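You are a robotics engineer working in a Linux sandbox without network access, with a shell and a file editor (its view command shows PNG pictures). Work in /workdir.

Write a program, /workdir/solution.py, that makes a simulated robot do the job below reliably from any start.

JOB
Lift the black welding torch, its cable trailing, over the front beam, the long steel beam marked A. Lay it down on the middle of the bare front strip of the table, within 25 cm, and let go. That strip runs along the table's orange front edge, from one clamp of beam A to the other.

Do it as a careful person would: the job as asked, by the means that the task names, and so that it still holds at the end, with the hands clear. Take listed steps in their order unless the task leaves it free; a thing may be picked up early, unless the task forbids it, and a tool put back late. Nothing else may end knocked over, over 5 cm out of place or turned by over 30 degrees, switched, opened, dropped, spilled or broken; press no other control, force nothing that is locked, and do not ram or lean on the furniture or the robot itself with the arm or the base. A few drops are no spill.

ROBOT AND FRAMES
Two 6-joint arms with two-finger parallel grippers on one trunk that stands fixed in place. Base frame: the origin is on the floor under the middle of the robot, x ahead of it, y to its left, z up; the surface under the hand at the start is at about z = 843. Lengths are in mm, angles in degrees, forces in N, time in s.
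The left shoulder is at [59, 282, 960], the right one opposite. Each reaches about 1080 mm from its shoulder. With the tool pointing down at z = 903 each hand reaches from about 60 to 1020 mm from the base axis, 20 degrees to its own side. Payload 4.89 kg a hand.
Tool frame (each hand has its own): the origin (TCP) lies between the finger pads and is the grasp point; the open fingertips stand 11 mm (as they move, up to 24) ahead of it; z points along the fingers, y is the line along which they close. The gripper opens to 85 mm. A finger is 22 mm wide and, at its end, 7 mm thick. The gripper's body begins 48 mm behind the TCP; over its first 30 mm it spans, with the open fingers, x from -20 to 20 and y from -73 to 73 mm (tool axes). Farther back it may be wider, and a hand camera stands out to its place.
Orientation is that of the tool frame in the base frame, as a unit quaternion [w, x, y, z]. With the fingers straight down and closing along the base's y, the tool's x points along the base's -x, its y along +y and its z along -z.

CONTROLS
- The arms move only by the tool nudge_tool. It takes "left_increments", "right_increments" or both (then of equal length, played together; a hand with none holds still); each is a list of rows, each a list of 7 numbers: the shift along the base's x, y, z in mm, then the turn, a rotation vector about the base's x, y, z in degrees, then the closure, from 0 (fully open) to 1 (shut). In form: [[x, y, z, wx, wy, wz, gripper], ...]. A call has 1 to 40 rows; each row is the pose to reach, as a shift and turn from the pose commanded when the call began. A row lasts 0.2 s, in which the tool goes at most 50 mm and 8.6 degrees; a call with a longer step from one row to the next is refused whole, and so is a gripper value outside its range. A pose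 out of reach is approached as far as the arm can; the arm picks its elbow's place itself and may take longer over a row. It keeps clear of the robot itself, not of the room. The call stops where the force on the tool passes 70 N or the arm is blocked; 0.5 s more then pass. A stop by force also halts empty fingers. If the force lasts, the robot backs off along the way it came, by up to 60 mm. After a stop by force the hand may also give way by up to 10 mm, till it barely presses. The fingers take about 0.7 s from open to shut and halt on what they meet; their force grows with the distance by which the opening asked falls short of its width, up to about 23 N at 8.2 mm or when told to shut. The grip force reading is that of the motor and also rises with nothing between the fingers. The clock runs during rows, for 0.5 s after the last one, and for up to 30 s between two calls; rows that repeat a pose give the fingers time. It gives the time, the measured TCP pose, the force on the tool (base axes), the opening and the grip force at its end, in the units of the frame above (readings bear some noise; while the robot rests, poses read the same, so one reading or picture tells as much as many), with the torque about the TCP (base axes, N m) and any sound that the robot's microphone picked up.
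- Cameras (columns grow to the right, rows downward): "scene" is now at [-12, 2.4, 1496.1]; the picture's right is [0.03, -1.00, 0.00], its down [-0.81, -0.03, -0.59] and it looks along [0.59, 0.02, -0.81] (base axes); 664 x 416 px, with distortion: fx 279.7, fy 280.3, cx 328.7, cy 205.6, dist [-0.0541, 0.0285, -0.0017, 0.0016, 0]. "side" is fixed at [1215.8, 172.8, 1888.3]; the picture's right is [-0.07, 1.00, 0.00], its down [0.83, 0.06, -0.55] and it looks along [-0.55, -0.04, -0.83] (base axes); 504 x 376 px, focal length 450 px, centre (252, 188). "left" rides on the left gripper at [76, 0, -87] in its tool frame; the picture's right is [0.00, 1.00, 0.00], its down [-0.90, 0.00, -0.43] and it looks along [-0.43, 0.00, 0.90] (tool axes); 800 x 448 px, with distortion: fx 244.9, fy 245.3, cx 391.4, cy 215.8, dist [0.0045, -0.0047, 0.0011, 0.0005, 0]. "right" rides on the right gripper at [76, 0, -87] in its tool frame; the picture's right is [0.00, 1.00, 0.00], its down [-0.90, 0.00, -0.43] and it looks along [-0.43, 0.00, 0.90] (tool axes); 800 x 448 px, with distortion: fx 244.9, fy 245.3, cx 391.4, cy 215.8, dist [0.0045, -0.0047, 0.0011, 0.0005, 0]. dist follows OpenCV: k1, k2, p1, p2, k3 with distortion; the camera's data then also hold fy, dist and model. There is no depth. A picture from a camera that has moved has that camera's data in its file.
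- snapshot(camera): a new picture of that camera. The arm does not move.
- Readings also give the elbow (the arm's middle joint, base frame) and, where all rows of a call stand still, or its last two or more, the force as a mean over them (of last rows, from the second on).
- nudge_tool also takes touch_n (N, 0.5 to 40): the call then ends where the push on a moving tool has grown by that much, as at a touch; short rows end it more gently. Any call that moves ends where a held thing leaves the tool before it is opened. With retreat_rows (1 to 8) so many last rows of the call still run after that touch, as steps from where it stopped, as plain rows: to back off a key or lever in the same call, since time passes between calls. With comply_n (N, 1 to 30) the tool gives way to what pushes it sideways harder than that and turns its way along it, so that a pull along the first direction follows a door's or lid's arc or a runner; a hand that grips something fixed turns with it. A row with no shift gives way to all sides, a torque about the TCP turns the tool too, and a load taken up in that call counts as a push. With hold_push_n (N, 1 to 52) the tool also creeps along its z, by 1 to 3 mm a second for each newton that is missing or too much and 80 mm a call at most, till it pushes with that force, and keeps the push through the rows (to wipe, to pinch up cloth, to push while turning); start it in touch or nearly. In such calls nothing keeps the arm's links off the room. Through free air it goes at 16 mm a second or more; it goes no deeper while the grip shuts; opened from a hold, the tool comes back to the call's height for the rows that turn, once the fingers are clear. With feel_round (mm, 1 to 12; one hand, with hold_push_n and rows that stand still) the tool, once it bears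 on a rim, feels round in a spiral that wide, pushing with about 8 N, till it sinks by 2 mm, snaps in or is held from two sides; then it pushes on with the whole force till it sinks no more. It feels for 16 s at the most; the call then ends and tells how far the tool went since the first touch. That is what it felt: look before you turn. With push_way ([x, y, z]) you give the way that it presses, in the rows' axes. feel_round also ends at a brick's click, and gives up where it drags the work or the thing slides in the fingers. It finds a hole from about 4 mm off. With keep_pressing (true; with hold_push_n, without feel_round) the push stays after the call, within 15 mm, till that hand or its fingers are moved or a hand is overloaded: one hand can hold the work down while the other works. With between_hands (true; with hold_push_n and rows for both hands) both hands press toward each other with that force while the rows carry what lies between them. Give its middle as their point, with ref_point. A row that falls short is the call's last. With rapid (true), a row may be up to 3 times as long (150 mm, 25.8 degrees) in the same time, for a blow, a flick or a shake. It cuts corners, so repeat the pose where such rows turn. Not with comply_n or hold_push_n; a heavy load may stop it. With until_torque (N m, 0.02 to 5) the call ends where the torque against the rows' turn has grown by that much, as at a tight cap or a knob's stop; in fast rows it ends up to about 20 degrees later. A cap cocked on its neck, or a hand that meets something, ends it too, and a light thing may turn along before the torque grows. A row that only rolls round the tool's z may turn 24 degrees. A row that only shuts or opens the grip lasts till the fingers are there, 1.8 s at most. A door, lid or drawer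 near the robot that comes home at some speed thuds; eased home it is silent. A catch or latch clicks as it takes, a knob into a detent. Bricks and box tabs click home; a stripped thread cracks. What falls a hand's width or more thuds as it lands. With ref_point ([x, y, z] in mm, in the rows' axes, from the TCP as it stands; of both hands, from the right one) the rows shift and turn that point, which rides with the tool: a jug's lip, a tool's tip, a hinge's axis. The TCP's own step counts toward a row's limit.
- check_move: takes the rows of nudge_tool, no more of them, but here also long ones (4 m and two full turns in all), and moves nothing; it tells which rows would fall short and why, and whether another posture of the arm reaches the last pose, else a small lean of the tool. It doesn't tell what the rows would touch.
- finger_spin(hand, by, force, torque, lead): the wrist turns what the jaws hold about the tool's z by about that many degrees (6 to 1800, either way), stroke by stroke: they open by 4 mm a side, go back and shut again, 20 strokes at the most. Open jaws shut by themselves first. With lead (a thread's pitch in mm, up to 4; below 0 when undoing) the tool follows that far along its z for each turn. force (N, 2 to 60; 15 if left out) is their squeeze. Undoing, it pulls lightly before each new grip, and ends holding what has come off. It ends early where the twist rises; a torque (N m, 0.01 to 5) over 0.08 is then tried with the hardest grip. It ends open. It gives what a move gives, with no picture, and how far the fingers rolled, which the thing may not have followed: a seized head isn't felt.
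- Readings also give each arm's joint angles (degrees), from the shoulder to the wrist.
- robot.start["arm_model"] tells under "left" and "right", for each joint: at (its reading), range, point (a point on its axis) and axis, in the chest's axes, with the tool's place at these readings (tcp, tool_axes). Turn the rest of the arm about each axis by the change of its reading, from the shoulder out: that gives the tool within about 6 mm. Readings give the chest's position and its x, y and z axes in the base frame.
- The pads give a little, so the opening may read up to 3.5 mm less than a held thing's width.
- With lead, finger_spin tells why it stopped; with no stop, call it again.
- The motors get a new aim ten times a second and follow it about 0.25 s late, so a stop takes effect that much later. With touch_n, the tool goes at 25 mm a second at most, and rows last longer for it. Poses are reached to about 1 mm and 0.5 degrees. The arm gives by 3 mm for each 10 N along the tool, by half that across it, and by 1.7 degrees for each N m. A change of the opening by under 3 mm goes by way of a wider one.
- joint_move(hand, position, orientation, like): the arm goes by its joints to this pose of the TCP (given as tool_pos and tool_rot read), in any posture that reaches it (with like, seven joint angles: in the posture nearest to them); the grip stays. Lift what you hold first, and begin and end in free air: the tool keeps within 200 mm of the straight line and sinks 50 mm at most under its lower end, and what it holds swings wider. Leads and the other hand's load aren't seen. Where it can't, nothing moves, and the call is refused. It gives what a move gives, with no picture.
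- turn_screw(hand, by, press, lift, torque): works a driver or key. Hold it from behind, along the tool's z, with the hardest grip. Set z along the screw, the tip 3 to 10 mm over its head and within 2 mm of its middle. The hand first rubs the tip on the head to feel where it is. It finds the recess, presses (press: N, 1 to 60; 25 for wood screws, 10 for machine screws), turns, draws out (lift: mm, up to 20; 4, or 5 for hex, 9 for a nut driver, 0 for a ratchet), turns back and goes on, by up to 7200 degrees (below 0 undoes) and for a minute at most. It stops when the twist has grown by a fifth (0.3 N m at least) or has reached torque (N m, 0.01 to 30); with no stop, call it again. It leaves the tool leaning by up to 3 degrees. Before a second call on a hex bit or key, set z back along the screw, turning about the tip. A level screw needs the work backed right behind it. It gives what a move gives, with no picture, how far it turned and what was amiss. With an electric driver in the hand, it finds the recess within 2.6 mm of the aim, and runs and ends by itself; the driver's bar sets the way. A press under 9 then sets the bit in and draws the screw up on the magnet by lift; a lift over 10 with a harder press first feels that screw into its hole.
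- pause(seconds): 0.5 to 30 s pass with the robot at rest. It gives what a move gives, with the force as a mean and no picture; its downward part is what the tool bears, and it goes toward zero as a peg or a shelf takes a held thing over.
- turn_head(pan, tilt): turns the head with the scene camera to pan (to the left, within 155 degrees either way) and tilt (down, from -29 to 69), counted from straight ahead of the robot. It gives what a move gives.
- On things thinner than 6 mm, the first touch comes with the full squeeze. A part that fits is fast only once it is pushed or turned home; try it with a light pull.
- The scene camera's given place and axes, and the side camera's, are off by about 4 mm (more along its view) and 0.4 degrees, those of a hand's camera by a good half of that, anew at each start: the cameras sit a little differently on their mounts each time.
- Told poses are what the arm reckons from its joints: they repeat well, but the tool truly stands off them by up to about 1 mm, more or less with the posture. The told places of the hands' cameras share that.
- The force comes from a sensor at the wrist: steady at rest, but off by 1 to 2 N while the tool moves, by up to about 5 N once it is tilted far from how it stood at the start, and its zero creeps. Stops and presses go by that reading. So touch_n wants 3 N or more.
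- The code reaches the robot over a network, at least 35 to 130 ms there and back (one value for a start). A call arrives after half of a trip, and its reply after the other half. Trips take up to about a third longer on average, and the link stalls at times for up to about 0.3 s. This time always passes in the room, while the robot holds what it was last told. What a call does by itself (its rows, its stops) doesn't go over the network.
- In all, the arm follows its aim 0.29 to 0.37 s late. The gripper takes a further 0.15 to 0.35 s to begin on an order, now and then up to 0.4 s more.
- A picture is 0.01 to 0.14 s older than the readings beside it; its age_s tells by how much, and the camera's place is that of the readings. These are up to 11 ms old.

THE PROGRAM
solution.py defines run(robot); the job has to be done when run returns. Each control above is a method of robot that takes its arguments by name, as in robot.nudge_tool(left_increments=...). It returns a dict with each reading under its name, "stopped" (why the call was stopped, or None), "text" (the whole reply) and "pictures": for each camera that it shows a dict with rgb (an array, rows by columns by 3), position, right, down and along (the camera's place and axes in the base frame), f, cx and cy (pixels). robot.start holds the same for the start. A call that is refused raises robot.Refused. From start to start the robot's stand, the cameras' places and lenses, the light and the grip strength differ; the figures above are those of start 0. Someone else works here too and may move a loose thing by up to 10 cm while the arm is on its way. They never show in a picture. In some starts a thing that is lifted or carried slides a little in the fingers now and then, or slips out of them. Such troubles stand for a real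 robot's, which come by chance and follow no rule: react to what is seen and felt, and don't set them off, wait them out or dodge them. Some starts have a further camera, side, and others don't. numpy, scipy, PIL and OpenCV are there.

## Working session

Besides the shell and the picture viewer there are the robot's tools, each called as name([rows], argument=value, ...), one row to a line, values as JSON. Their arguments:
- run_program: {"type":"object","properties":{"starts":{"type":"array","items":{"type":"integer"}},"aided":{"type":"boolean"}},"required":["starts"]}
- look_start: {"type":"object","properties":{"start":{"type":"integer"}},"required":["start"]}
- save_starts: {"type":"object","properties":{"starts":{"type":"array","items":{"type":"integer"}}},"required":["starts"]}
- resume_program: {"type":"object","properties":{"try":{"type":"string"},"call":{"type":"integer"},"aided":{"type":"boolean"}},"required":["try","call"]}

Start 0 reads:
t: 0.0
left_tool_pos: [572.7, 282.2, 1070.2]
left_tool_rot: [0.001, 0.001, 1.0, 0.0]
left_wrist_force: [0.0, 0.0, 0.0]
left_moment: [0.0, 0.0, 0.0]
left_opening: 85.2
left_finger_force: 0.0
left_joint angles: [0.4, 3.8, 0.0, 96.8, 100.7, 90.0, 0.3]
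left_elbow: [87.9, 412.9, 1384.0]
right_tool_pos: [651.0, -264.6, 1068.5]
right_tool_rot: [0.0, 0.0, 1.0, 0.0]
right_wrist_force: [0.0, 0.0, 0.0]
right_moment: [0.0, 0.0, 0.0]
right_opening: 85.2
right_finger_force: 0.1
right_joint angles: [2.0, 14.8, 0.0, 84.0, 98.8, 90.0, 2.1]
right_elbow: [168.9, -409.1, 1371.1]
chest position: [0.0, -0.1, 960.0]
chest axes: [[1.0, -0.0002, 0.0], [0.0002, 1.0, 0.0], [0.0, 0.0, 1.0]]
head pan, tilt: [1.8, 53.8]
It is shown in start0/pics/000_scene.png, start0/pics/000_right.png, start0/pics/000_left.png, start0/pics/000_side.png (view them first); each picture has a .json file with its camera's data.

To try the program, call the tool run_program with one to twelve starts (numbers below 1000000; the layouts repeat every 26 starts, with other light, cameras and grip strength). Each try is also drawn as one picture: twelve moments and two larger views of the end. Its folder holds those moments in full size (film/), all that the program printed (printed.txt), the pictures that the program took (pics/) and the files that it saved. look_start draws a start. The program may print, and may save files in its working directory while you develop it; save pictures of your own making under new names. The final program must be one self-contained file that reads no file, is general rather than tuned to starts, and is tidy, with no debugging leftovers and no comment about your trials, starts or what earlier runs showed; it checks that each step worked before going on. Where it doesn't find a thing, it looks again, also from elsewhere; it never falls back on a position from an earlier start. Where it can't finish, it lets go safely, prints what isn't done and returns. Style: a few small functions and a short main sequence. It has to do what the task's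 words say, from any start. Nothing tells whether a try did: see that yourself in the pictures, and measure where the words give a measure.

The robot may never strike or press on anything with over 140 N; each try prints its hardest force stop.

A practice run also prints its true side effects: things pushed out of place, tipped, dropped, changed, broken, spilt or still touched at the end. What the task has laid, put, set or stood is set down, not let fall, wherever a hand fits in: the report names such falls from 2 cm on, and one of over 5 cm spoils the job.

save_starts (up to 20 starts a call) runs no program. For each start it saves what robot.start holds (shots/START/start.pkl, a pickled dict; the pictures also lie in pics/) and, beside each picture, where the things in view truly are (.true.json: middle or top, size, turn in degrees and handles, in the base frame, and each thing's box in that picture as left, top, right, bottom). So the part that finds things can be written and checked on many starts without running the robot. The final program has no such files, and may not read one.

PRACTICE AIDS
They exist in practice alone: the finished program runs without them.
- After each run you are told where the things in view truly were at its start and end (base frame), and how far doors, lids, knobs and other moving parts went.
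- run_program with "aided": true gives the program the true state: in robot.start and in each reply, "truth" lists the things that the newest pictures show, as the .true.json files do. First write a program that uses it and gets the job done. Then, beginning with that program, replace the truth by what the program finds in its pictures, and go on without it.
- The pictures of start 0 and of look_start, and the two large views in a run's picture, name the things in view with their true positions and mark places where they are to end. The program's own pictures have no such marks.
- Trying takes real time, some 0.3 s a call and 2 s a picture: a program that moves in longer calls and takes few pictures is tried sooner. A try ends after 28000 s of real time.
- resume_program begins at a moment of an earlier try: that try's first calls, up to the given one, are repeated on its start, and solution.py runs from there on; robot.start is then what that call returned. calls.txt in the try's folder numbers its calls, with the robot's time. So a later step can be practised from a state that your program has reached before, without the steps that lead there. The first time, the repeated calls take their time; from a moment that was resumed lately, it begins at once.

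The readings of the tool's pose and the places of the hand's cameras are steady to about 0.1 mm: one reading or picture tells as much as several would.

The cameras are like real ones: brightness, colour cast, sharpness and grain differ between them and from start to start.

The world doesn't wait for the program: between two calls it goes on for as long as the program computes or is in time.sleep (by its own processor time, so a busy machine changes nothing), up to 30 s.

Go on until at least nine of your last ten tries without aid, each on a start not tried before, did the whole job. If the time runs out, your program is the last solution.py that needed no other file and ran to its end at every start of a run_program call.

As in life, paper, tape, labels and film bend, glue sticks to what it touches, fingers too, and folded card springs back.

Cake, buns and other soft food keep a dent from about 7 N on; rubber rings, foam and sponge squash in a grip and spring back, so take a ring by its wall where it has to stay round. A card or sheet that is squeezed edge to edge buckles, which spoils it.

```bash
cd /workdir; ls -laR . | head -50; cat start0/pics/*.json
```

```text
.:
total 16
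drwxr-xr-x  4 agent agent 4096 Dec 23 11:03 .
drwxr-xr-x 22 root  root  4096 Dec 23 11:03 ..
drwxr-xr-x  2 agent agent 4096 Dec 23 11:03 pics
drwxr-xr-x  3 agent agent 4096 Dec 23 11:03 start0

./pics:
total 8
drwxr-xr-x 2 agent agent 4096 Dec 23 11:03 .
drwxr-xr-x 4 agent agent 4096 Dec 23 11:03 ..

./start0:
total 12
drwxr-xr-x 3 agent agent 4096 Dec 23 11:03 .
drwxr-xr-x 4 agent agent 4096 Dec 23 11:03 ..
drwxr-xr-x 2 agent agent 4096 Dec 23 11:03 pics

./start0/pics:
total 1620
drwxr-xr-x 2 agent agent   4096 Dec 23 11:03 .
drwxr-xr-x 3 agent agent   4096 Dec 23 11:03 ..
-rw-r--r-- 1 agent agent    273 Jan  1  1970 000_left.json
-rw-r--r-- 1 agent agent 514830 Jan  1  1970 000_left.png
-rw-r--r-- 1 agent agent    268 Jan  1  1970 000_right.json
-rw-r--r-- 1 agent agent 472433 Jan  1  1970 000_right.png
-rw-r--r-- 1 agent agent    273 Jan  1  1970 000_scene.json
-rw-r--r-- 1 agent agent 396629 Jan  1  1970 000_scene.png
-rw-r--r-- 1 agent agent    197 Jan  1  1970 000_side.json
-rw-r--r-- 1 agent agent 245443 Jan  1  1970 000_side.png
{"position": [496.7, 282.5, 1157.9], "right": [0.0007, 1.0, -0.0013], "down": [0.9022, -0.0001, 0.4313], "along": [0.4313, -0.0015, -0.9022], "f": 244.9, "cx": 391.4, "cy": 215.8, "fy": 245.3, "dist": [0.0045, -0.0047, 0.0011, 0.0005, 0], "model": "radial", "age_s": 0.032}{"position": [575.1, -264.4, 1156.0], "right": [0.0003, 1.0, -0.0005], "down": [0.903, -0.0, 0.4295], "along": [0.4295, -0.0005, -0.903], "f": 244.9, "cx": 391.4, "cy": 215.8, "fy": 245.3, "dist": [0.0045, -0.0047, 0.0011, 0.0005, 0], "model": "radial", "age_s": 0.04}{"position": [-12.0, 2.4, 1496.1], "right": [0.0319, -0.9995, 0.0], "down": [-0.8061, -0.0257, -0.5912], "along": [0.5909, 0.0188, -0.8065], "f": 279.7, "cx": 328.7, "cy": 205.6, "fy": 280.3, "dist": [-0.0541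, 0.0285, -0.0017, 0.0016, 0], "model": "radial", "age_s": 0.048}{"position": [1215.8, 172.8, 1888.3], "right": [-0.0664, 0.9978, 0.0], "down": [0.8316, 0.0553, -0.5526], "along": [-0.5514, -0.0367, -0.8335], "f": 449.6, "cx": 252.0, "cy": 188.0, "age_s": 0.099}
```

View /workdir/start0/pics/000_scene.png

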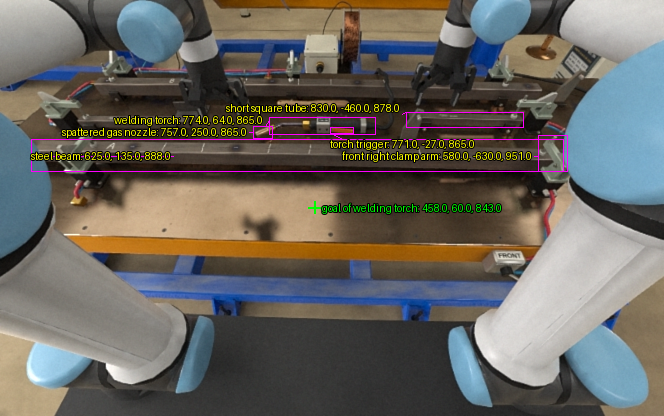

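View /workdir/start0/pics/000_right.png

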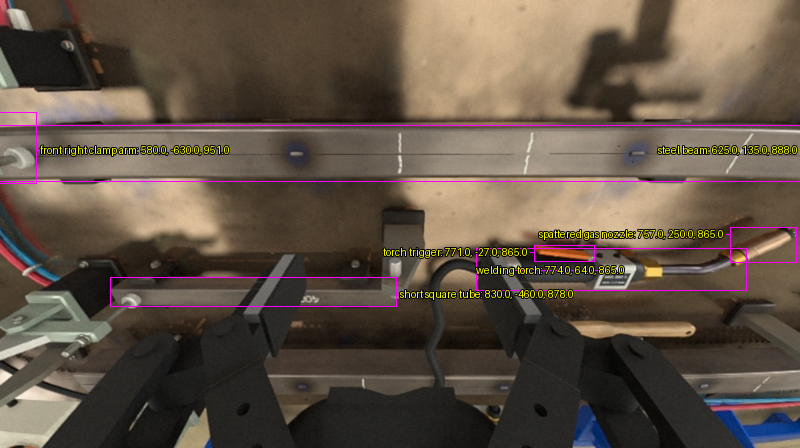

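View /workdir/start0/pics/000_left.png

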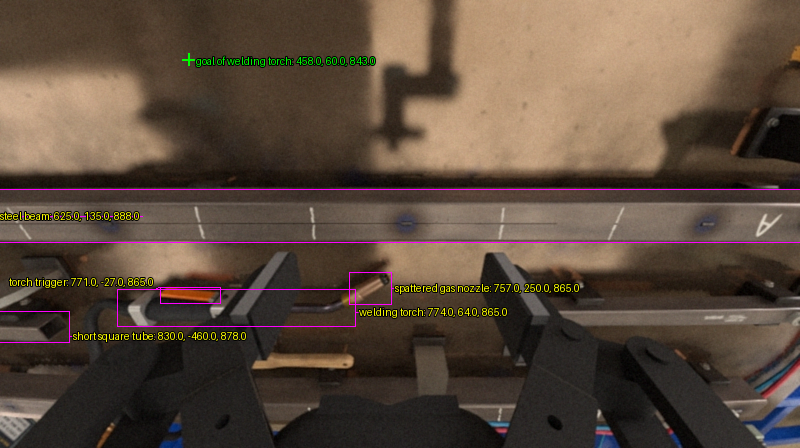

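View /workdir/start0/pics/000_side.png

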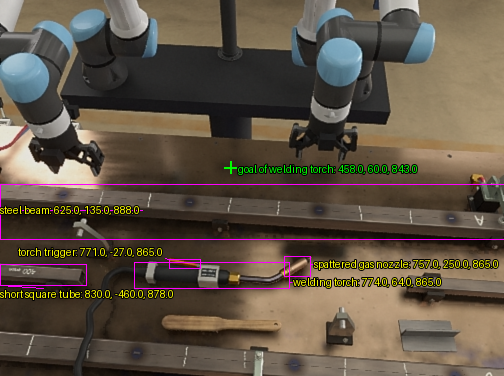

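save_starts(starts=[0,1,2,3,4,5,6,7,8,9,10,11,12,13,14,15])

```text
shots/0: start.pkl, pics/000_scene.true.json, pics/000_right.true.json, pics/000_left.true.json, pics/000_side.true.json
shots/1: start.pkl, pics/000_scene.true.json, pics/000_right.true.json, pics/000_left.true.json, pics/000_side.true.json
shots/2: start.pkl, pics/000_scene.true.json, pics/000_right.true.json, pics/000_left.true.json, pics/000_side.true.json
shots/3: start.pkl, pics/000_scene.true.json, pics/000_right.true.json, pics/000_left.true.json, pics/000_side.true.json
shots/4: start.pkl, pics/000_scene.true.json, pics/000_right.true.json, pics/000_left.true.json, pics/000_side.true.json
shots/5: start.pkl, pics/000_scene.true.json, pics/000_right.true.json, pics/000_left.true.json, pics/000_side.true.json
shots/6: start.pkl, pics/000_scene.true.json, pics/000_right.true.json, pics/000_left.true.json, pics/000_side.true.json
shots/7: start.pkl, pics/000_scene.true.json, pics/000_right.true.json, pics/000_left.true.json, pics/000_side.true.json
shots/8: start.pkl, pics/000_scene.true.json, pics/000_right.true.json, pics/000_left.true.json, pics/000_side.true.json
shots/9: start.pkl, pics/000_scene.true.json, pics/000_right.true.json, pics/000_left.true.json, pics/000_side.true.json
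shots/10: start.pkl, pics/000_scene.true.json, pics/000_right.true.json, pics/000_left.true.json, pics/000_side.true.json
shots/11: start.pkl, pics/000_scene.true.json, pics/000_right.true.json, pics/000_left.true.json, pics/000_side.true.json
shots/12: start.pkl, pics/000_scene.true.json, pics/000_right.true.json, pics/000_left.true.json, pics/000_side.true.json
shots/13: start.pkl, pics/000_scene.true.json, pics/000_right.true.json, pics/000_left.true.json, pics/000_side.true.json
shots/14: start.pkl, pics/000_scene.true.json, pics/000_right.true.json, pics/000_left.true.json, pics/000_side.true.json
shots/15: start.pkl, pics/000_scene.true.json, pics/000_right.true.json, pics/000_left.true.json, pics/000_side.true.json
```

```bash
cd /workdir; ls shots/0/pics; cat shots/0/pics/*.true.json; python3 -c "
import pickle
d=pickle.load(open('shots/0/start.pkl','rb'))
for k,v in d.items():
    if k!='pictures': print(k,v)
for k,v in d['pictures'].items(): print(k,{a:(b if a!='rgb' else b.shape) for a,b in v.items()})
"; nproc; python3 -c "import cv2,scipy,numpy;print(cv2.__version__,scipy.__version__,numpy.__version__)"; pip list 2>/dev/null
```

```text
000_left.json
000_left.png
000_left.true.json
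000_right.json
000_right.png
000_right.true.json
000_scene.json
000_scene.png
000_scene.true.json
000_side.json
000_side.png
000_side.true.json
{"time_s": 0.0, "things": [{"name": "welding torch", "centre": [774.0, 64.0, 865.0], "size": [209.0, 44.0, 378.0], "yaw": -145.0, "tilt": 90, "foot_top_z": [843.0, 887.0], "handles": [[800.0, -38.0, 865.0]], "box": [117, 289, 355, 326]}, {"name": "fixture table front strip", "top": [468.0, 80.0, 843.0], "size": [1120.0, 240.0], "yaw": -90.0}, {"name": "steel beam", "centre": [625.0, 135.0, 888.0], "size": [1730.0, 50.0, 50.0], "yaw": -90.0, "tilt": 0, "foot_top_z": [863.0, 913.0], "box": [-34, 189, 819, 242]}, {"name": "spattered gas nozzle", "centre": [757.0, 250.0, 865.0], "size": [23.0, 23.0, 62.0], "yaw": -145.0, "tilt": 90, "foot_top_z": [854.0, 877.0], "box": [349, 272, 391, 304]}, {"name": "short square tube", "centre": [830.0, -460.0, 878.0], "size": [400.0, 30.0, 30.0], "yaw": -90.0, "tilt": 0, "foot_top_z": [863.0, 894.0], "box": [-33, 311, 69, 342]}, {"name": "torch trigger", "centre": [771.0, -27.0, 865.0], "handles": [[765.0, -46.0, 865.0]], "moves": "turns", "axis": [0.0, 0.0, 1.0], "pivot": [776.0, 10.0, 865.0], "now": -0.0, "shut_open": [0.0, 9.0], "box": [160, 287, 220, 303]}, {"name": "front right clamp arm", "centre": [580.0, -630.0, 951.0], "moves": "turns", "axis": [0.0, -1.0, 0.0], "pivot": [540.0, -630.0, 948.0], "now": -0.4, "shut_open": [-6.0, 95.0]}]}{"time_s": 0.0, "things": [{"name": "welding torch", "centre": [774.0, 64.0, 865.0], "size": [209.0, 44.0, 378.0], "yaw": -145.0, "tilt": 90, "foot_top_z": [843.0, 887.0], "handles": [[800.0, -38.0, 865.0]], "box": [476, 248, 746, 290]}, {"name": "fixture table front strip", "top": [468.0, 80.0, 843.0], "size": [1120.0, 240.0], "yaw": -90.0}, {"name": "steel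 beam", "centre": [625.0, 135.0, 888.0], "size": [1730.0, 50.0, 50.0], "yaw": -90.0, "tilt": 0, "foot_top_z": [863.0, 913.0], "box": [-25, 125, 819, 181]}, {"name": "spattered gas nozzle", "centre": [757.0, 250.0, 865.0], "size": [23.0, 23.0, 62.0], "yaw": -145.0, "tilt": 90, "foot_top_z": [854.0, 877.0], "box": [730, 227, 796, 262]}, {"name": "short square tube", "centre": [830.0, -460.0, 878.0], "size": [400.0, 30.0, 30.0], "yaw": -90.0, "tilt": 0, "foot_top_z": [863.0, 894.0], "box": [110, 277, 396, 306]}, {"name": "torch trigger", "centre": [771.0, -27.0, 865.0], "handles": [[765.0, -46.0, 865.0]], "moves": "turns", "axis": [0.0, 0.0, 1.0], "pivot": [776.0, 10.0, 865.0], "now": -0.0, "shut_open": [0.0, 9.0], "box": [534, 245, 594, 261]}, {"name": "front right clamp arm", "centre": [580.0, -630.0, 951.0], "moves": "turns", "axis": [0.0, -1.0, 0.0], "pivot": [540.0, -630.0, 948.0], "now": -0.4, "shut_open": [-6.0, 95.0], "box": [-34, 112, 36, 183]}]}{"time_s": 0.0, "things": [{"name": "welding torch", "centre": [774.0, 64.0, 865.0], "size": [209.0, 44.0, 378.0], "yaw": -145.0, "tilt": 90, "foot_top_z": [843.0, 887.0], "handles": [[800.0, -38.0, 865.0]], "box": [269, 117, 375, 134]}, {"name": "fixture table front strip", "top": [468.0, 80.0, 843.0], "size": [1120.0, 240.0], "yaw": -90.0}, {"name": "steel beam", "centre": [625.0, 135.0, 888.0], "size": [1730.0, 50.0, 50.0], "yaw": -90.0, "tilt": 0, "foot_top_z": [863.0, 913.0], "box": [31, 139, 563, 171]}, {"name": "spattered gas nozzle", "centre": [757.0, 250.0, 865.0], "size": [23.0, 23.0, 62.0], "yaw": -145.0, "tilt": 90, "foot_top_z": [854.0, 877.0], "box": [253, 126, 272, 138]}, {"name": "short square tube", "centre": [830.0, -460.0, 878.0], "size": [400.0, 30.0, 30.0], "yaw": -90.0, "tilt": 0, "foot_top_z": [863.0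, 894.0], "box": [406, 112, 523, 127]}, {"name": "torch trigger", "centre": [771.0, -27.0, 865.0], "handles": [[765.0, -46.0, 865.0]], "moves": "turns", "axis": [0.0, 0.0, 1.0], "pivot": [776.0, 10.0, 865.0], "now": -0.0, "shut_open": [0.0, 9.0], "box": [330, 127, 353, 133]}, {"name": "front right clamp arm", "centre": [580.0, -630.0, 951.0], "moves": "turns", "axis": [0.0, -1.0, 0.0], "pivot": [540.0, -630.0, 948.0], "now": -0.4, "shut_open": [-6.0, 95.0], "box": [538, 135, 567, 171]}]}{"time_s": 0.0, "things": [{"name": "welding torch", "centre": [774.0, 64.0, 865.0], "size": [209.0, 44.0, 378.0], "yaw": -145.0, "tilt": 90, "foot_top_z": [843.0, 887.0], "handles": [[800.0, -38.0, 865.0]], "box": [134, 262, 289, 288]}, {"name": "fixture table front strip", "top": [468.0, 80.0, 843.0], "size": [1120.0, 240.0], "yaw": -90.0}, {"name": "steel beam", "centre": [625.0, 135.0, 888.0], "size": [1730.0, 50.0, 50.0], "yaw": -90.0, "tilt": 0, "foot_top_z": [863.0, 913.0], "box": [0, 184, 504, 239]}, {"name": "spattered gas nozzle", "centre": [757.0, 250.0, 865.0], "size": [23.0, 23.0, 62.0], "yaw": -145.0, "tilt": 90, "foot_top_z": [854.0, 877.0], "box": [284, 256, 310, 276]}, {"name": "short square tube", "centre": [830.0, -460.0, 878.0], "size": [400.0, 30.0, 30.0], "yaw": -90.0, "tilt": 0, "foot_top_z": [863.0, 894.0], "box": [0, 264, 86, 285]}, {"name": "torch trigger", "centre": [771.0, -27.0, 865.0], "handles": [[765.0, -46.0, 865.0]], "moves": "turns", "axis": [0.0, 0.0, 1.0], "pivot": [776.0, 10.0, 865.0], "now": -0.0, "shut_open": [0.0, 9.0], "box": [169, 259, 200, 268]}, {"name": "front right clamp arm", "centre": [580.0, -630.0, 951.0], "moves": "turns", "axis": [0.0, -1.0, 0.0], "pivot": [540.0, -630.0, 948.0], "now": -0.4, "shut_open": [-6.0, 95.0]}]}stopped None
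text t: 0.0
left_tool_pos: [572.7, 282.2, 1070.2]
left_tool_rot: [0.001, 0.001, 1.0, 0.0]
left_wrist_force: [0.0, 0.0, 0.0]
left_moment: [0.0, 0.0, 0.0]
left_opening: 85.2
left_finger_force: 0.0
left_joint angles: [0.4, 3.8, 0.0, 96.8, 100.7, 90.0, 0.3]
left_elbow: [87.9, 412.9, 1384.0]
right_tool_pos: [651.0, -264.6, 1068.5]
right_tool_rot: [0.0, 0.0, 1.0, 0.0]
right_wrist_force: [0.0, 0.0, 0.0]
right_moment: [0.0, 0.0, 0.0]
right_opening: 85.2
right_finger_force: 0.1
right_joint angles: [2.0, 14.8, 0.0, 84.0, 98.8, 90.0, 2.1]
right_elbow: [168.9, -409.1, 1371.1]
chest position: [0.0, -0.1, 960.0]
chest axes: [[1.0, -0.0002, 0.0], [0.0002, 1.0, 0.0], [0.0, 0.0, 1.0]]
head pan, tilt: [1.8, 53.8]
t 0.0
left_tool_pos [572.7, 282.2, 1070.2]
left_tool_rot [0.001, 0.001, 1.0, 0.0]
left_wrist_force [0.0, 0.0, 0.0]
left_moment [0.0, 0.0, 0.0]
left_opening 85.2
left_finger_force 0.0
left_joint angles [0.4, 3.8, 0.0, 96.8, 100.7, 90.0, 0.3]
left_elbow [87.9, 412.9, 1384.0]
right_tool_pos [651.0, -264.6, 1068.5]
right_tool_rot [0.0, 0.0, 1.0, 0.0]
right_wrist_force [0.0, 0.0, 0.0]
right_moment [0.0, 0.0, 0.0]
right_opening 85.2
right_finger_force 0.1
right_joint angles [2.0, 14.8, 0.0, 84.0, 98.8, 90.0, 2.1]
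right_elbow [168.9, -409.1, 1371.1]
chest position [0.0, -0.1, 960.0]
chest axes [[1.0, -0.0002, 0.0], [0.0002, 1.0, 0.0], [0.0, 0.0, 1.0]]
head pan, tilt [1.8, 53.8]
arm_model {'left': {'at': [0.39, 3.76, 0.0, 96.82, 100.68, 89.97, 0.35], 'range': [[-170.0, 170.0], [-95.0, 112.0], [0.0, 0.0], [2.0, 164.0], [-66.0, 273.0], [-170.0, 170.0], [-175.0, 175.0]], 'point': [[60.0, 420.0, 0.0], [59.1, 282.0, 0.0], [59.1, 282.0, 0.0], [87.8, 412.8, 424.1], [473.2, 410.2, 352.1], [472.3, 283.2, 352.1], [572.5, 282.5, 252.3]], 'axis': [[0.0, 0.0, -1.0], [0.0067, 1.0, 0.0], [0.0, 0.0, 0.0], [0.0067, 1.0, 0.0], [-0.0067, -1.0, 0.0], [1.0, -0.0067, 0.0018], [-0.0018, 0.0005, 1.0]], 'slides': [False, False, False, False, False, False, False], 'tcp': [572.7, 282.4, 110.2], 'tool_axes': [[-1.0, 0.0007, -0.0018], [0.0007, 1.0, -0.0005], [0.0018, -0.0005, -1.0]]}, 'right': {'at': [2.05, 14.85, 0.0, 83.99, 98.82, 89.99, 2.05], 'range': [[-170.0, 170.0], [-95.0, 112.0], [0.0, 0.0], [2.0, 164.0], [-66.0, 273.0], [-170.0, 170.0], [-175.0, 175.0]], 'point': [[60.0, -420.0, 0.0], [55.1, -282.1, 0.0], [55.1, -282.1, 0.0], [168.6, -409.1, 410.8], [555.7, -395.3, 350.5], [551.1, -268.3, 350.5], [651.0, -264.7, 250.5]], 'axis': [[0.0, 0.0, 1.0], [-0.0358, 0.9994, 0.0], [0.0, 0.0, 0.0], [-0.0358, 0.9994, 0.0], [0.0358, -0.9994, 0.0], [-0.9994, -0.0358, 0.0004], [-0.0004, 0.0002, -1.0]], 'slides': [False, False, False, False, False, False, False], 'tcp': [651.0, -264.7, 108.5], 'tool_axes': [[-1.0, 0.0001, 0.0004], [0.0001, 1.0, 0.0002], [-0.0004, 0.0002, -1.0]]}}
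scene {'position': array([ -12. ,    2.4, 1496.1]), 'right': array([ 0.0319, -0.9995,  0.    ]), 'down': array([-0.8061, -0.0257, -0.5912]), 'along': array([ 0.5909,  0.0188, -0.8065]), 'f': 279.7, 'cx': 328.7, 'cy': 205.6, 'fy': 280.3, 'dist': array([-0.0541,  0.0285, -0.0017,  0.0016,  0.    ]), 'model': 'radial', 'age_s': 0.048, 'rgb': (416, 664, 3)}
right {'position': array([ 575.1, -264.4, 1156. ]), 'right': array([ 3.e-04,  1.e+00, -5.e-04]), 'down': array([ 0.903 , -0.    ,  0.4295]), 'along': array([ 4.295e-01, -5.000e-04, -9.030e-01]), 'f': 244.9, 'cx': 391.4, 'cy': 215.8, 'fy': 245.3, 'dist': array([ 0.0045, -0.0047,  0.0011,  0.0005,  0.    ]), 'model': 'radial', 'age_s': 0.04, 'rgb': (448, 800, 3)}
left {'position': array([ 496.7,  282.5, 1157.9]), 'right': array([ 7.0e-04,  1.0e+00, -1.3e-03]), 'down': array([ 9.022e-01, -1.000e-04,  4.313e-01]), 'along': array([ 0.4313, -0.0015, -0.9022]), 'f': 244.9, 'cx': 391.4, 'cy': 215.8, 'fy': 245.3, 'dist': array([ 0.0045, -0.0047,  0.0011,  0.0005,  0.    ]), 'model': 'radial', 'age_s': 0.032, 'rgb': (448, 800, 3)}
side {'position': array([1215.8,  172.8, 1888.3]), 'right': array([-0.0664,  0.9978,  0.    ]), 'down': array([ 0.8316,  0.0553, -0.5526]), 'along': array([-0.5514, -0.0367, -0.8335]), 'f': 449.6, 'cx': 252.0, 'cy': 188.0, 'age_s': 0.099, 'rgb': (376, 504, 3)}
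2
4.12.0 1.16.1 2.3.5
```

```bash
cd /workdir; mkdir -p v; python3 -c "
import pickle,cv2,numpy as np
for g in range(2):
  ims=[]
  for s in range(g*8,g*8+8):
    d=pickle.load(open(f'shots/{s}/start.pkl','rb'))
    im=np.array(d['pictures']['scene']['rgb'])[:,:,::-1].copy()
    cv2.putText(im,str(s),(300,400),0,1,(0,255,0),2)
    ims.append(im)
  cv2.imwrite(f'v/m{g}.png',np.vstack([np.hstack(ims[i:i+2]) for i in range(0,8,2)]))
"
```

```text
(no output)
```

View /workdir/v/m0.png

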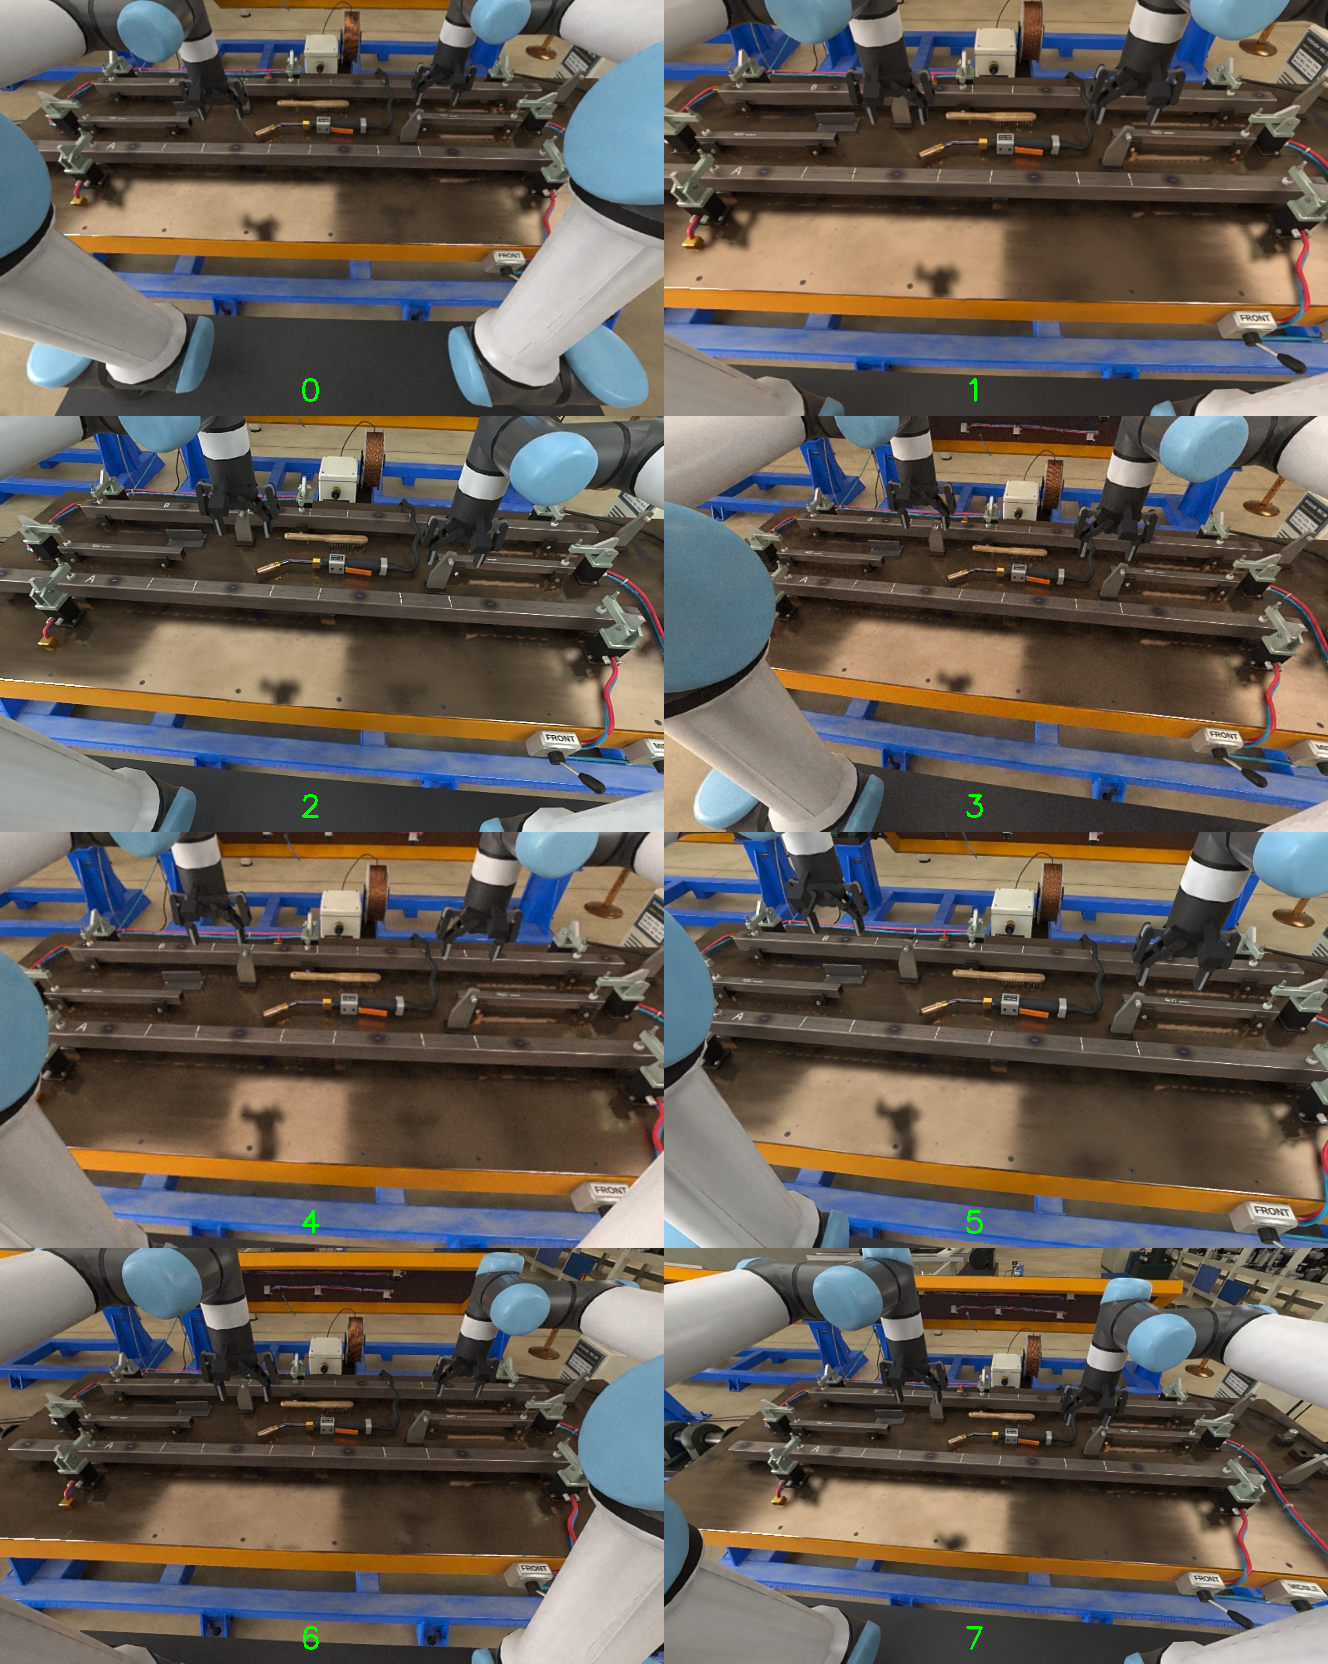

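View /workdir/v/m1.png

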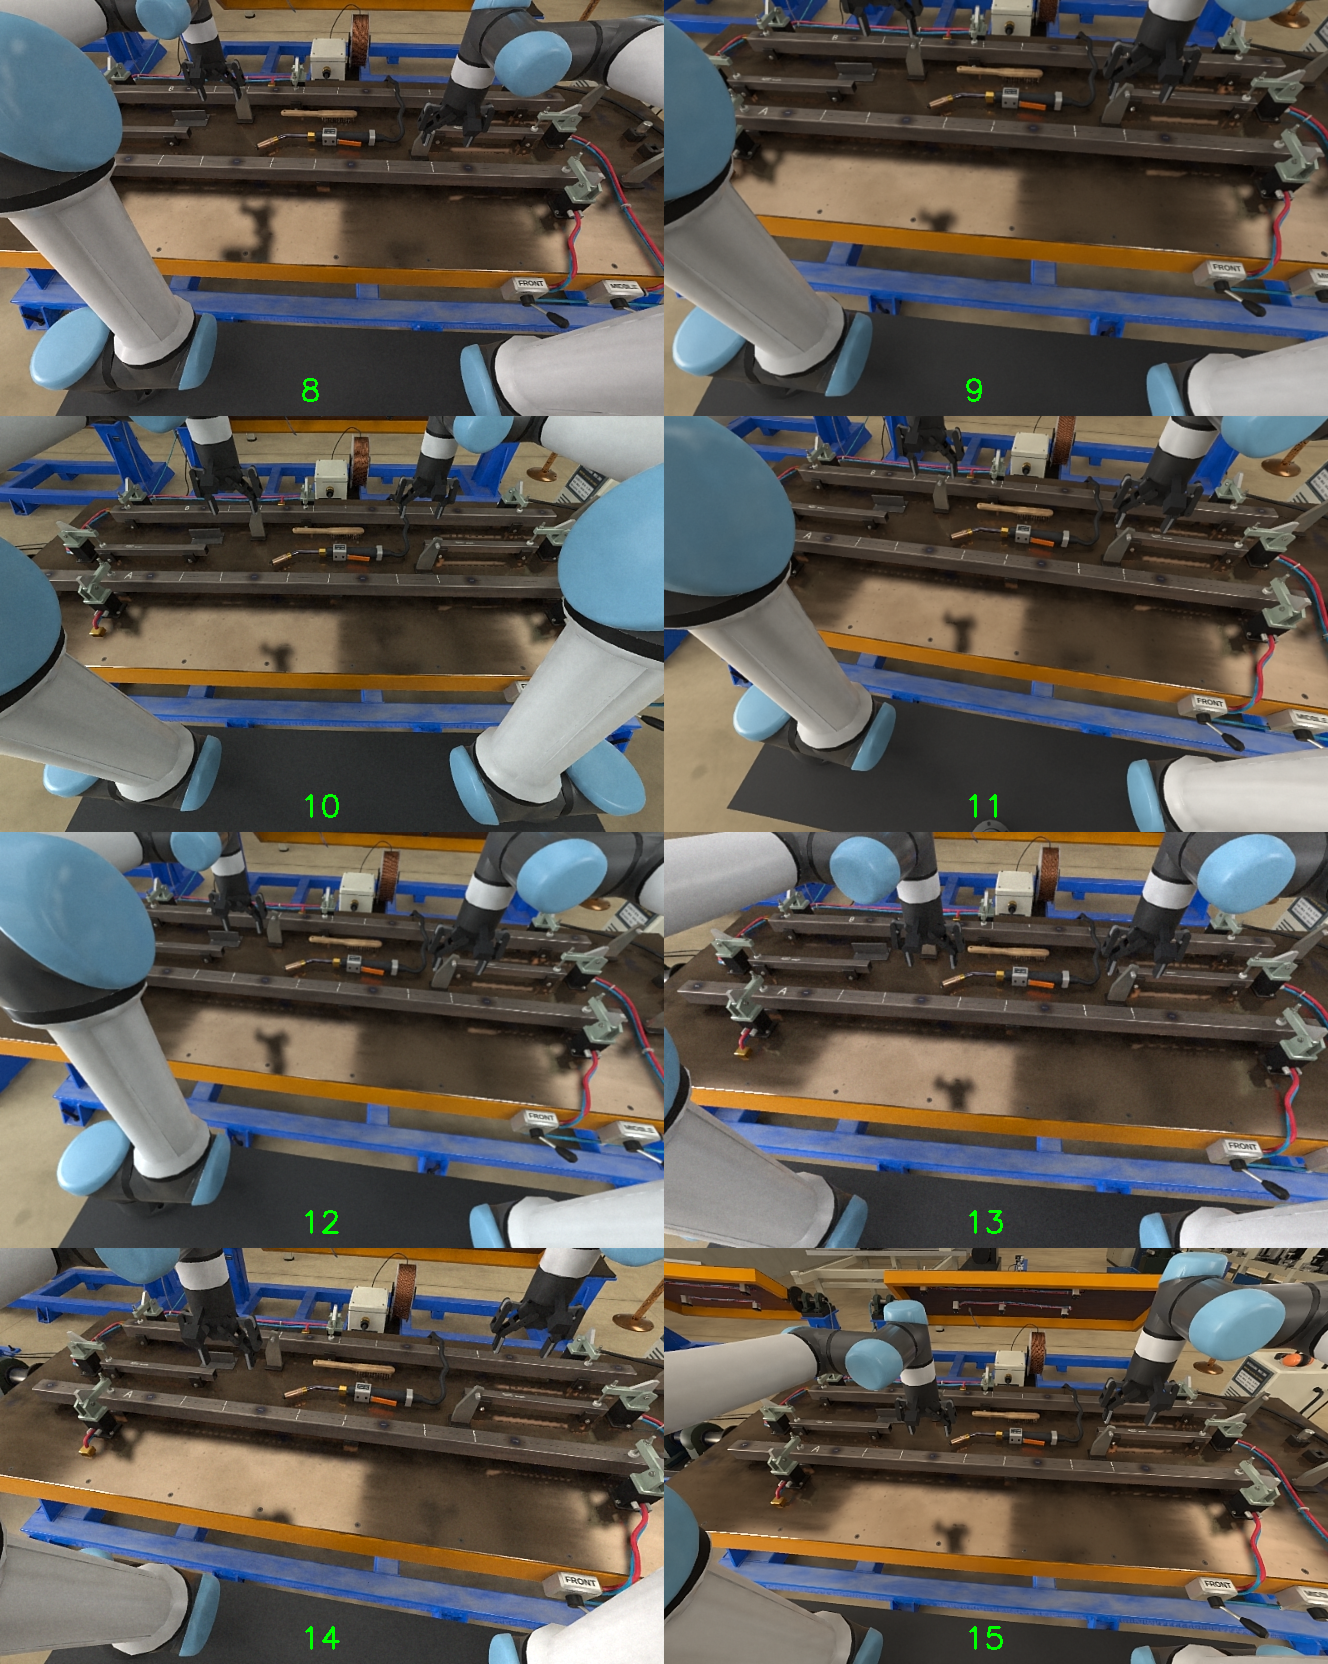

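```bash
cd /workdir; cat > tr.py <<'E'
import pickle,json,glob,numpy as np
def truth(s):
    T={}
    for f in glob.glob(f'shots/{s}/pics/*.true.json'):
        for t in json.load(open(f))['things']: T[t['name']]=t
    return T
def start(s): return pickle.load(open(f'shots/{s}/start.pkl','rb'))
E
python3 -c "
from tr import *
names=set()
for s in range(16):
    T=truth(s);d=start(s);names|=set(T)
    t=T['welding torch'];st=T['fixture table front strip'];b=T['steel beam']
    a=np.radians(st['yaw']+90);R=np.array([[np.cos(a),np.sin(a)],[-np.sin(a),np.cos(a)]])
    loc=lambda p:(R@(np.array(p[:2])-st['top'][:2])).round()
    print(s,t['centre'],t['yaw'],t['handles'],st['top'],st['yaw'],'| loc',loc(t['handles'][0]),loc(b['centre']),loc(T['spattered gas nozzle']['centre']),loc(T['torch trigger']['centre']))
    print('    ',d['left_tool_pos'],d['right_tool_pos'],d['chest position'],d['head pan, tilt'],[(k,v['rgb'].shape[:2],v['f']) for k,v in d['pictures'].items()],d['pictures']['scene']['position'],(d['pictures']['right']['position']-d['right_tool_pos']).round(),d['pictures']['right']['along'].round(2))
print(names)
"
```

```text
0 [774.0, 64.0, 865.0] -145.0 [[800.0, -38.0, 865.0]] [468.0, 80.0, 843.0] -90.0 | loc [ 332. -118.] [157.  55.] [289. 170.] [ 303. -107.]
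     [572.7, 282.2, 1070.2] [651.0, -264.6, 1068.5] [0.0, -0.1, 960.0] [1.8, 53.8] [('scene', (416, 664), 279.7), ('right', (448, 800), 244.9), ('left', (448, 800), 244.9), ('side', (376, 504), 449.6)] [ -12.     2.4 1496.1] [-76.   0.  88.] [ 0.43 -0.   -0.9 ]
1 [724.0, 14.0, 865.0] -145.0 [[750.0, -88.0, 865.0]] [418.0, 30.0, 843.0] -90.0 | loc [ 332. -118.] [157.  55.] [289. 170.] [ 303. -107.]
     [525.9, 194.1, 1113.2] [515.3, -219.3, 1129.7] [0.1, -0.1, 960.1] [1.8, 50.1] [('scene', (416, 664), 349.5), ('right', (448, 800), 244.9), ('left', (448, 800), 244.9), ('side', (376, 504), 421.0)] [  -8.3    2.5 1501.1] [-75.   0.  88.] [ 0.43 -0.   -0.9 ]
2 [724.0, 64.0, 865.0] -145.0 [[750.0, -38.0, 865.0]] [418.0, 80.0, 843.0] -90.0 | loc [ 332. -118.] [157.  55.] [289. 170.] [ 303. -107.]
     [518.7, 212.2, 1133.4] [521.5, -206.2, 1087.4] [-0.1, 0.1, 959.8] [4.8, 50.2] [('scene', (416, 664), 324.4), ('right', (448, 800), 244.9), ('left', (448, 800), 244.9), ('side', (376, 504), 444.5)] [  -8.7    6.5 1501. ] [-76.   0.  88.] [ 0.43  0.   -0.9 ]
3 [774.0, 64.0, 865.0] -145.0 [[800.0, -38.0, 865.0]] [468.0, 80.0, 843.0] -90.0 | loc [ 332. -118.] [157.  55.] [289. 170.] [ 303. -107.]
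     [594.0, 251.6, 1149.3] [542.0, -145.9, 1142.9] [0.0, -0.0, 960.1] [7.9, 47.5] [('scene', (416, 664), 304.1), ('right', (448, 800), 244.9), ('left', (448, 800), 244.9), ('side', (376, 504), 435.5)] [  -6.7   11.  1504.6] [-76.   1.  87.] [ 0.43 -0.   -0.9 ]
4 [724.0, 14.0, 865.0] -145.0 [[750.0, -88.0, 865.0]] [418.0, 30.0, 843.0] -90.0 | loc [ 332. -118.] [157.  55.] [289. 170.] [ 303. -107.]
     [614.6, 261.7, 1140.5] [611.6, -241.3, 1124.1] [0.0, 0.1, 960.1] [3.1, 45.7] [('scene', (416, 664), 354.6), ('right', (448, 800), 244.9), ('left', (448, 800), 244.9), ('side', (376, 504), 516.5)] [  -4.5    4.5 1507.2] [-76.  -0.  87.] [ 0.43 -0.   -0.9 ]
5 [724.0, 64.0, 865.0] -145.0 [[750.0, -38.0, 865.0]] [418.0, 80.0, 843.0] -90.0 | loc [ 332. -118.] [157.  55.] [289. 170.] [ 303. -107.]
     [617.4, 385.7, 1143.4] [509.6, -233.3, 1145.9] [0.0, 0.1, 960.1] [6.1, 45.6] [('scene', (416, 664), 362.7), ('right', (448, 800), 244.9), ('left', (448, 800), 244.9), ('side', (376, 504), 437.4)] [  -4.8    8.7 1507.3] [-75.   0.  87.] [ 0.43  0.   -0.9 ]
6 [774.0, 64.0, 865.0] -145.0 [[800.0, -38.0, 865.0]] [468.0, 80.0, 843.0] -90.0 | loc [ 332. -118.] [157.  55.] [289. 170.] [ 303. -107.]
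     [523.5, 199.7, 1164.9] [663.5, -302.4, 1093.8] [-0.0, -0.0, 960.0] [2.0, 44.0] [('scene', (416, 664), 297.3), ('right', (448, 800), 244.9), ('left', (448, 800), 244.9), ('side', (376, 504), 466.8)] [  -3.     2.9 1509.7] [-76.   0.  88.] [ 0.43  0.   -0.9 ]
7 [724.0, 14.0, 865.0] -145.0 [[750.0, -88.0, 865.0]] [418.0, 30.0, 843.0] -90.0 | loc [ 332. -118.] [157.  55.] [289. 170.] [ 303. -107.]
     [515.4, 220.7, 1167.6] [527.0, -190.4, 1115.5] [-0.2, 0.1, 960.0] [4.5, 44.0] [('scene', (416, 664), 261.0), ('right', (448, 800), 244.9), ('left', (448, 800), 244.9), ('side', (376, 504), 427.6)] [  -3.3    6.6 1509.5] [-76.  -0.  87.] [ 0.43  0.   -0.9 ]
8 [724.0, 64.0, 865.0] -145.0 [[750.0, -38.0, 865.0]] [418.0, 80.0, 843.0] -90.0 | loc [ 332. -118.] [532.   0.] [289. 170.] [ 303. -107.]
     [663.6, 325.4, 1066.1] [508.1, -236.8, 1062.8] [-0.0, -0.1, 959.9] [2.9, 53.0] [('scene', (416, 664), 293.7), ('right', (448, 800), 244.9), ('left', (448, 800), 244.9), ('side', (376, 504), 482.9)] [  -9.3    3.9 1494.7] [-76.   0.  88.] [ 0.43  0.   -0.9 ]
9 [774.0, 64.0, 865.0] -145.0 [[800.0, -38.0, 865.0]] [468.0, 80.0, 843.0] -90.0 | loc [ 332. -118.] [157.  55.] [289. 170.] [ 303. -107.]
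     [607.9, 276.6, 1158.9] [521.0, -206.4, 1109.8] [0.0, 0.0, 959.9] [5.6, 55.5] [('scene', (416, 664), 333.8), ('right', (448, 800), 244.9), ('left', (448, 800), 244.9), ('side', (376, 504), 462.6)] [ -14.    7. 1494.] [-76.  -0.  87.] [ 0.43  0.   -0.9 ]
10 [724.0, 14.0, 865.0] -145.0 [[750.0, -88.0, 865.0]] [418.0, 30.0, 843.0] -90.0 | loc [ 332. -118.] [532.   0.] [289. 170.] [ 303. -107.]
     [565.9, 244.3, 1142.7] [643.2, -217.4, 1088.3] [0.0, -0.1, 960.0] [1.3, 53.7] [('scene', (416, 664), 271.0), ('right', (448, 800), 244.9), ('left', (448, 800), 244.9), ('side', (376, 504), 468.0)] [ -11.9    1.7 1496.3] [-75.   0.  87.] [ 0.43 -0.   -0.9 ]
11 [724.0, 64.0, 865.0] -145.0 [[750.0, -38.0, 865.0]] [418.0, 80.0, 843.0] -90.0 | loc [ 332. -118.] [157.  55.] [289. 170.] [ 303. -107.]
     [610.0, 256.0, 1134.0] [517.7, -213.1, 1116.8] [-0.2, 0.0, 959.9] [9.9, 56.5] [('scene', (416, 664), 284.7), ('right', (448, 800), 244.9), ('left', (448, 800), 244.9), ('side', (376, 504), 417.0)] [ -15.9   12.3 1492.7] [-76.   0.  88.] [ 0.43 -0.   -0.9 ]
12 [774.0, 64.0, 865.0] -145.0 [[800.0, -38.0, 865.0]] [468.0, 80.0, 843.0] -90.0 | loc [ 332. -118.] [157.  55.] [289. 170.] [ 303. -107.]
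     [664.1, 346.0, 1063.7] [524.6, -197.0, 1097.8] [0.0, -0.0, 960.0] [8.1, 52.6] [('scene', (416, 664), 286.5), ('right', (448, 800), 244.9), ('left', (448, 800), 244.9), ('side', (376, 504), 516.5)] [ -11.4   10.6 1497.8] [-76.   0.  88.] [ 0.43  0.   -0.9 ]
13 [724.0, 14.0, 865.0] -145.0 [[750.0, -88.0, 865.0]] [418.0, 30.0, 843.0] -90.0 | loc [ 332. -118.] [157.  55.] [289. 170.] [ 303. -107.]
     [528.7, 186.5, 1079.2] [509.5, -231.6, 1101.6] [0.1, 0.1, 960.0] [5.0, 51.1] [('scene', (416, 664), 313.9), ('right', (448, 800), 244.9), ('left', (448, 800), 244.9), ('side', (376, 504), 516.5)] [  -9.5    6.7 1499.7] [-76.   1.  88.] [ 0.43 -0.   -0.9 ]
14 [724.0, 64.0, 865.0] -145.0 [[750.0, -38.0, 865.0]] [418.0, 80.0, 843.0] -90.0 | loc [ 332. -118.] [157.  55.] [289. 170.] [ 303. -107.]
     [475.1, 297.4, 1137.0] [605.4, -273.3, 1142.5] [-0.2, 0.1, 959.9] [9.4, 51.1] [('scene', (416, 664), 318.3), ('right', (448, 800), 244.9), ('left', (448, 800), 244.9), ('side', (376, 504), 454.5)] [ -10.3   12.6 1499.8] [-75.   1.  88.] [ 0.43 -0.   -0.9 ]
15 [724.0, 14.0, 865.0] -145.0 [[750.0, -88.0, 865.0]] [418.0, 30.0, 843.0] -90.0 | loc [ 332. -118.] [157.  55.] [289. 170.] [ 303. -107.]
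     [516.5, 217.4, 1068.5] [501.5, -251.2, 1146.5] [-0.0, 0.2, 959.9] [4.9, 45.0] [('scene', (416, 664), 265.9), ('right', (448, 800), 244.9), ('left', (448, 800), 244.9), ('side', (376, 504), 419.6)] [  -4.1    7.  1508.2] [-76.   0.  88.] [ 0.43  0.   -0.9 ]
{'short square tube', 'wire brush', 'spattered gas nozzle', 'torch trigger', 'steel beam', 'back centre clamp arm', 'tee joint test piece', 'middle right clamp arm', 'front right clamp arm', 'front left clamp arm', 'fixture table front strip', 'welding torch'}
```

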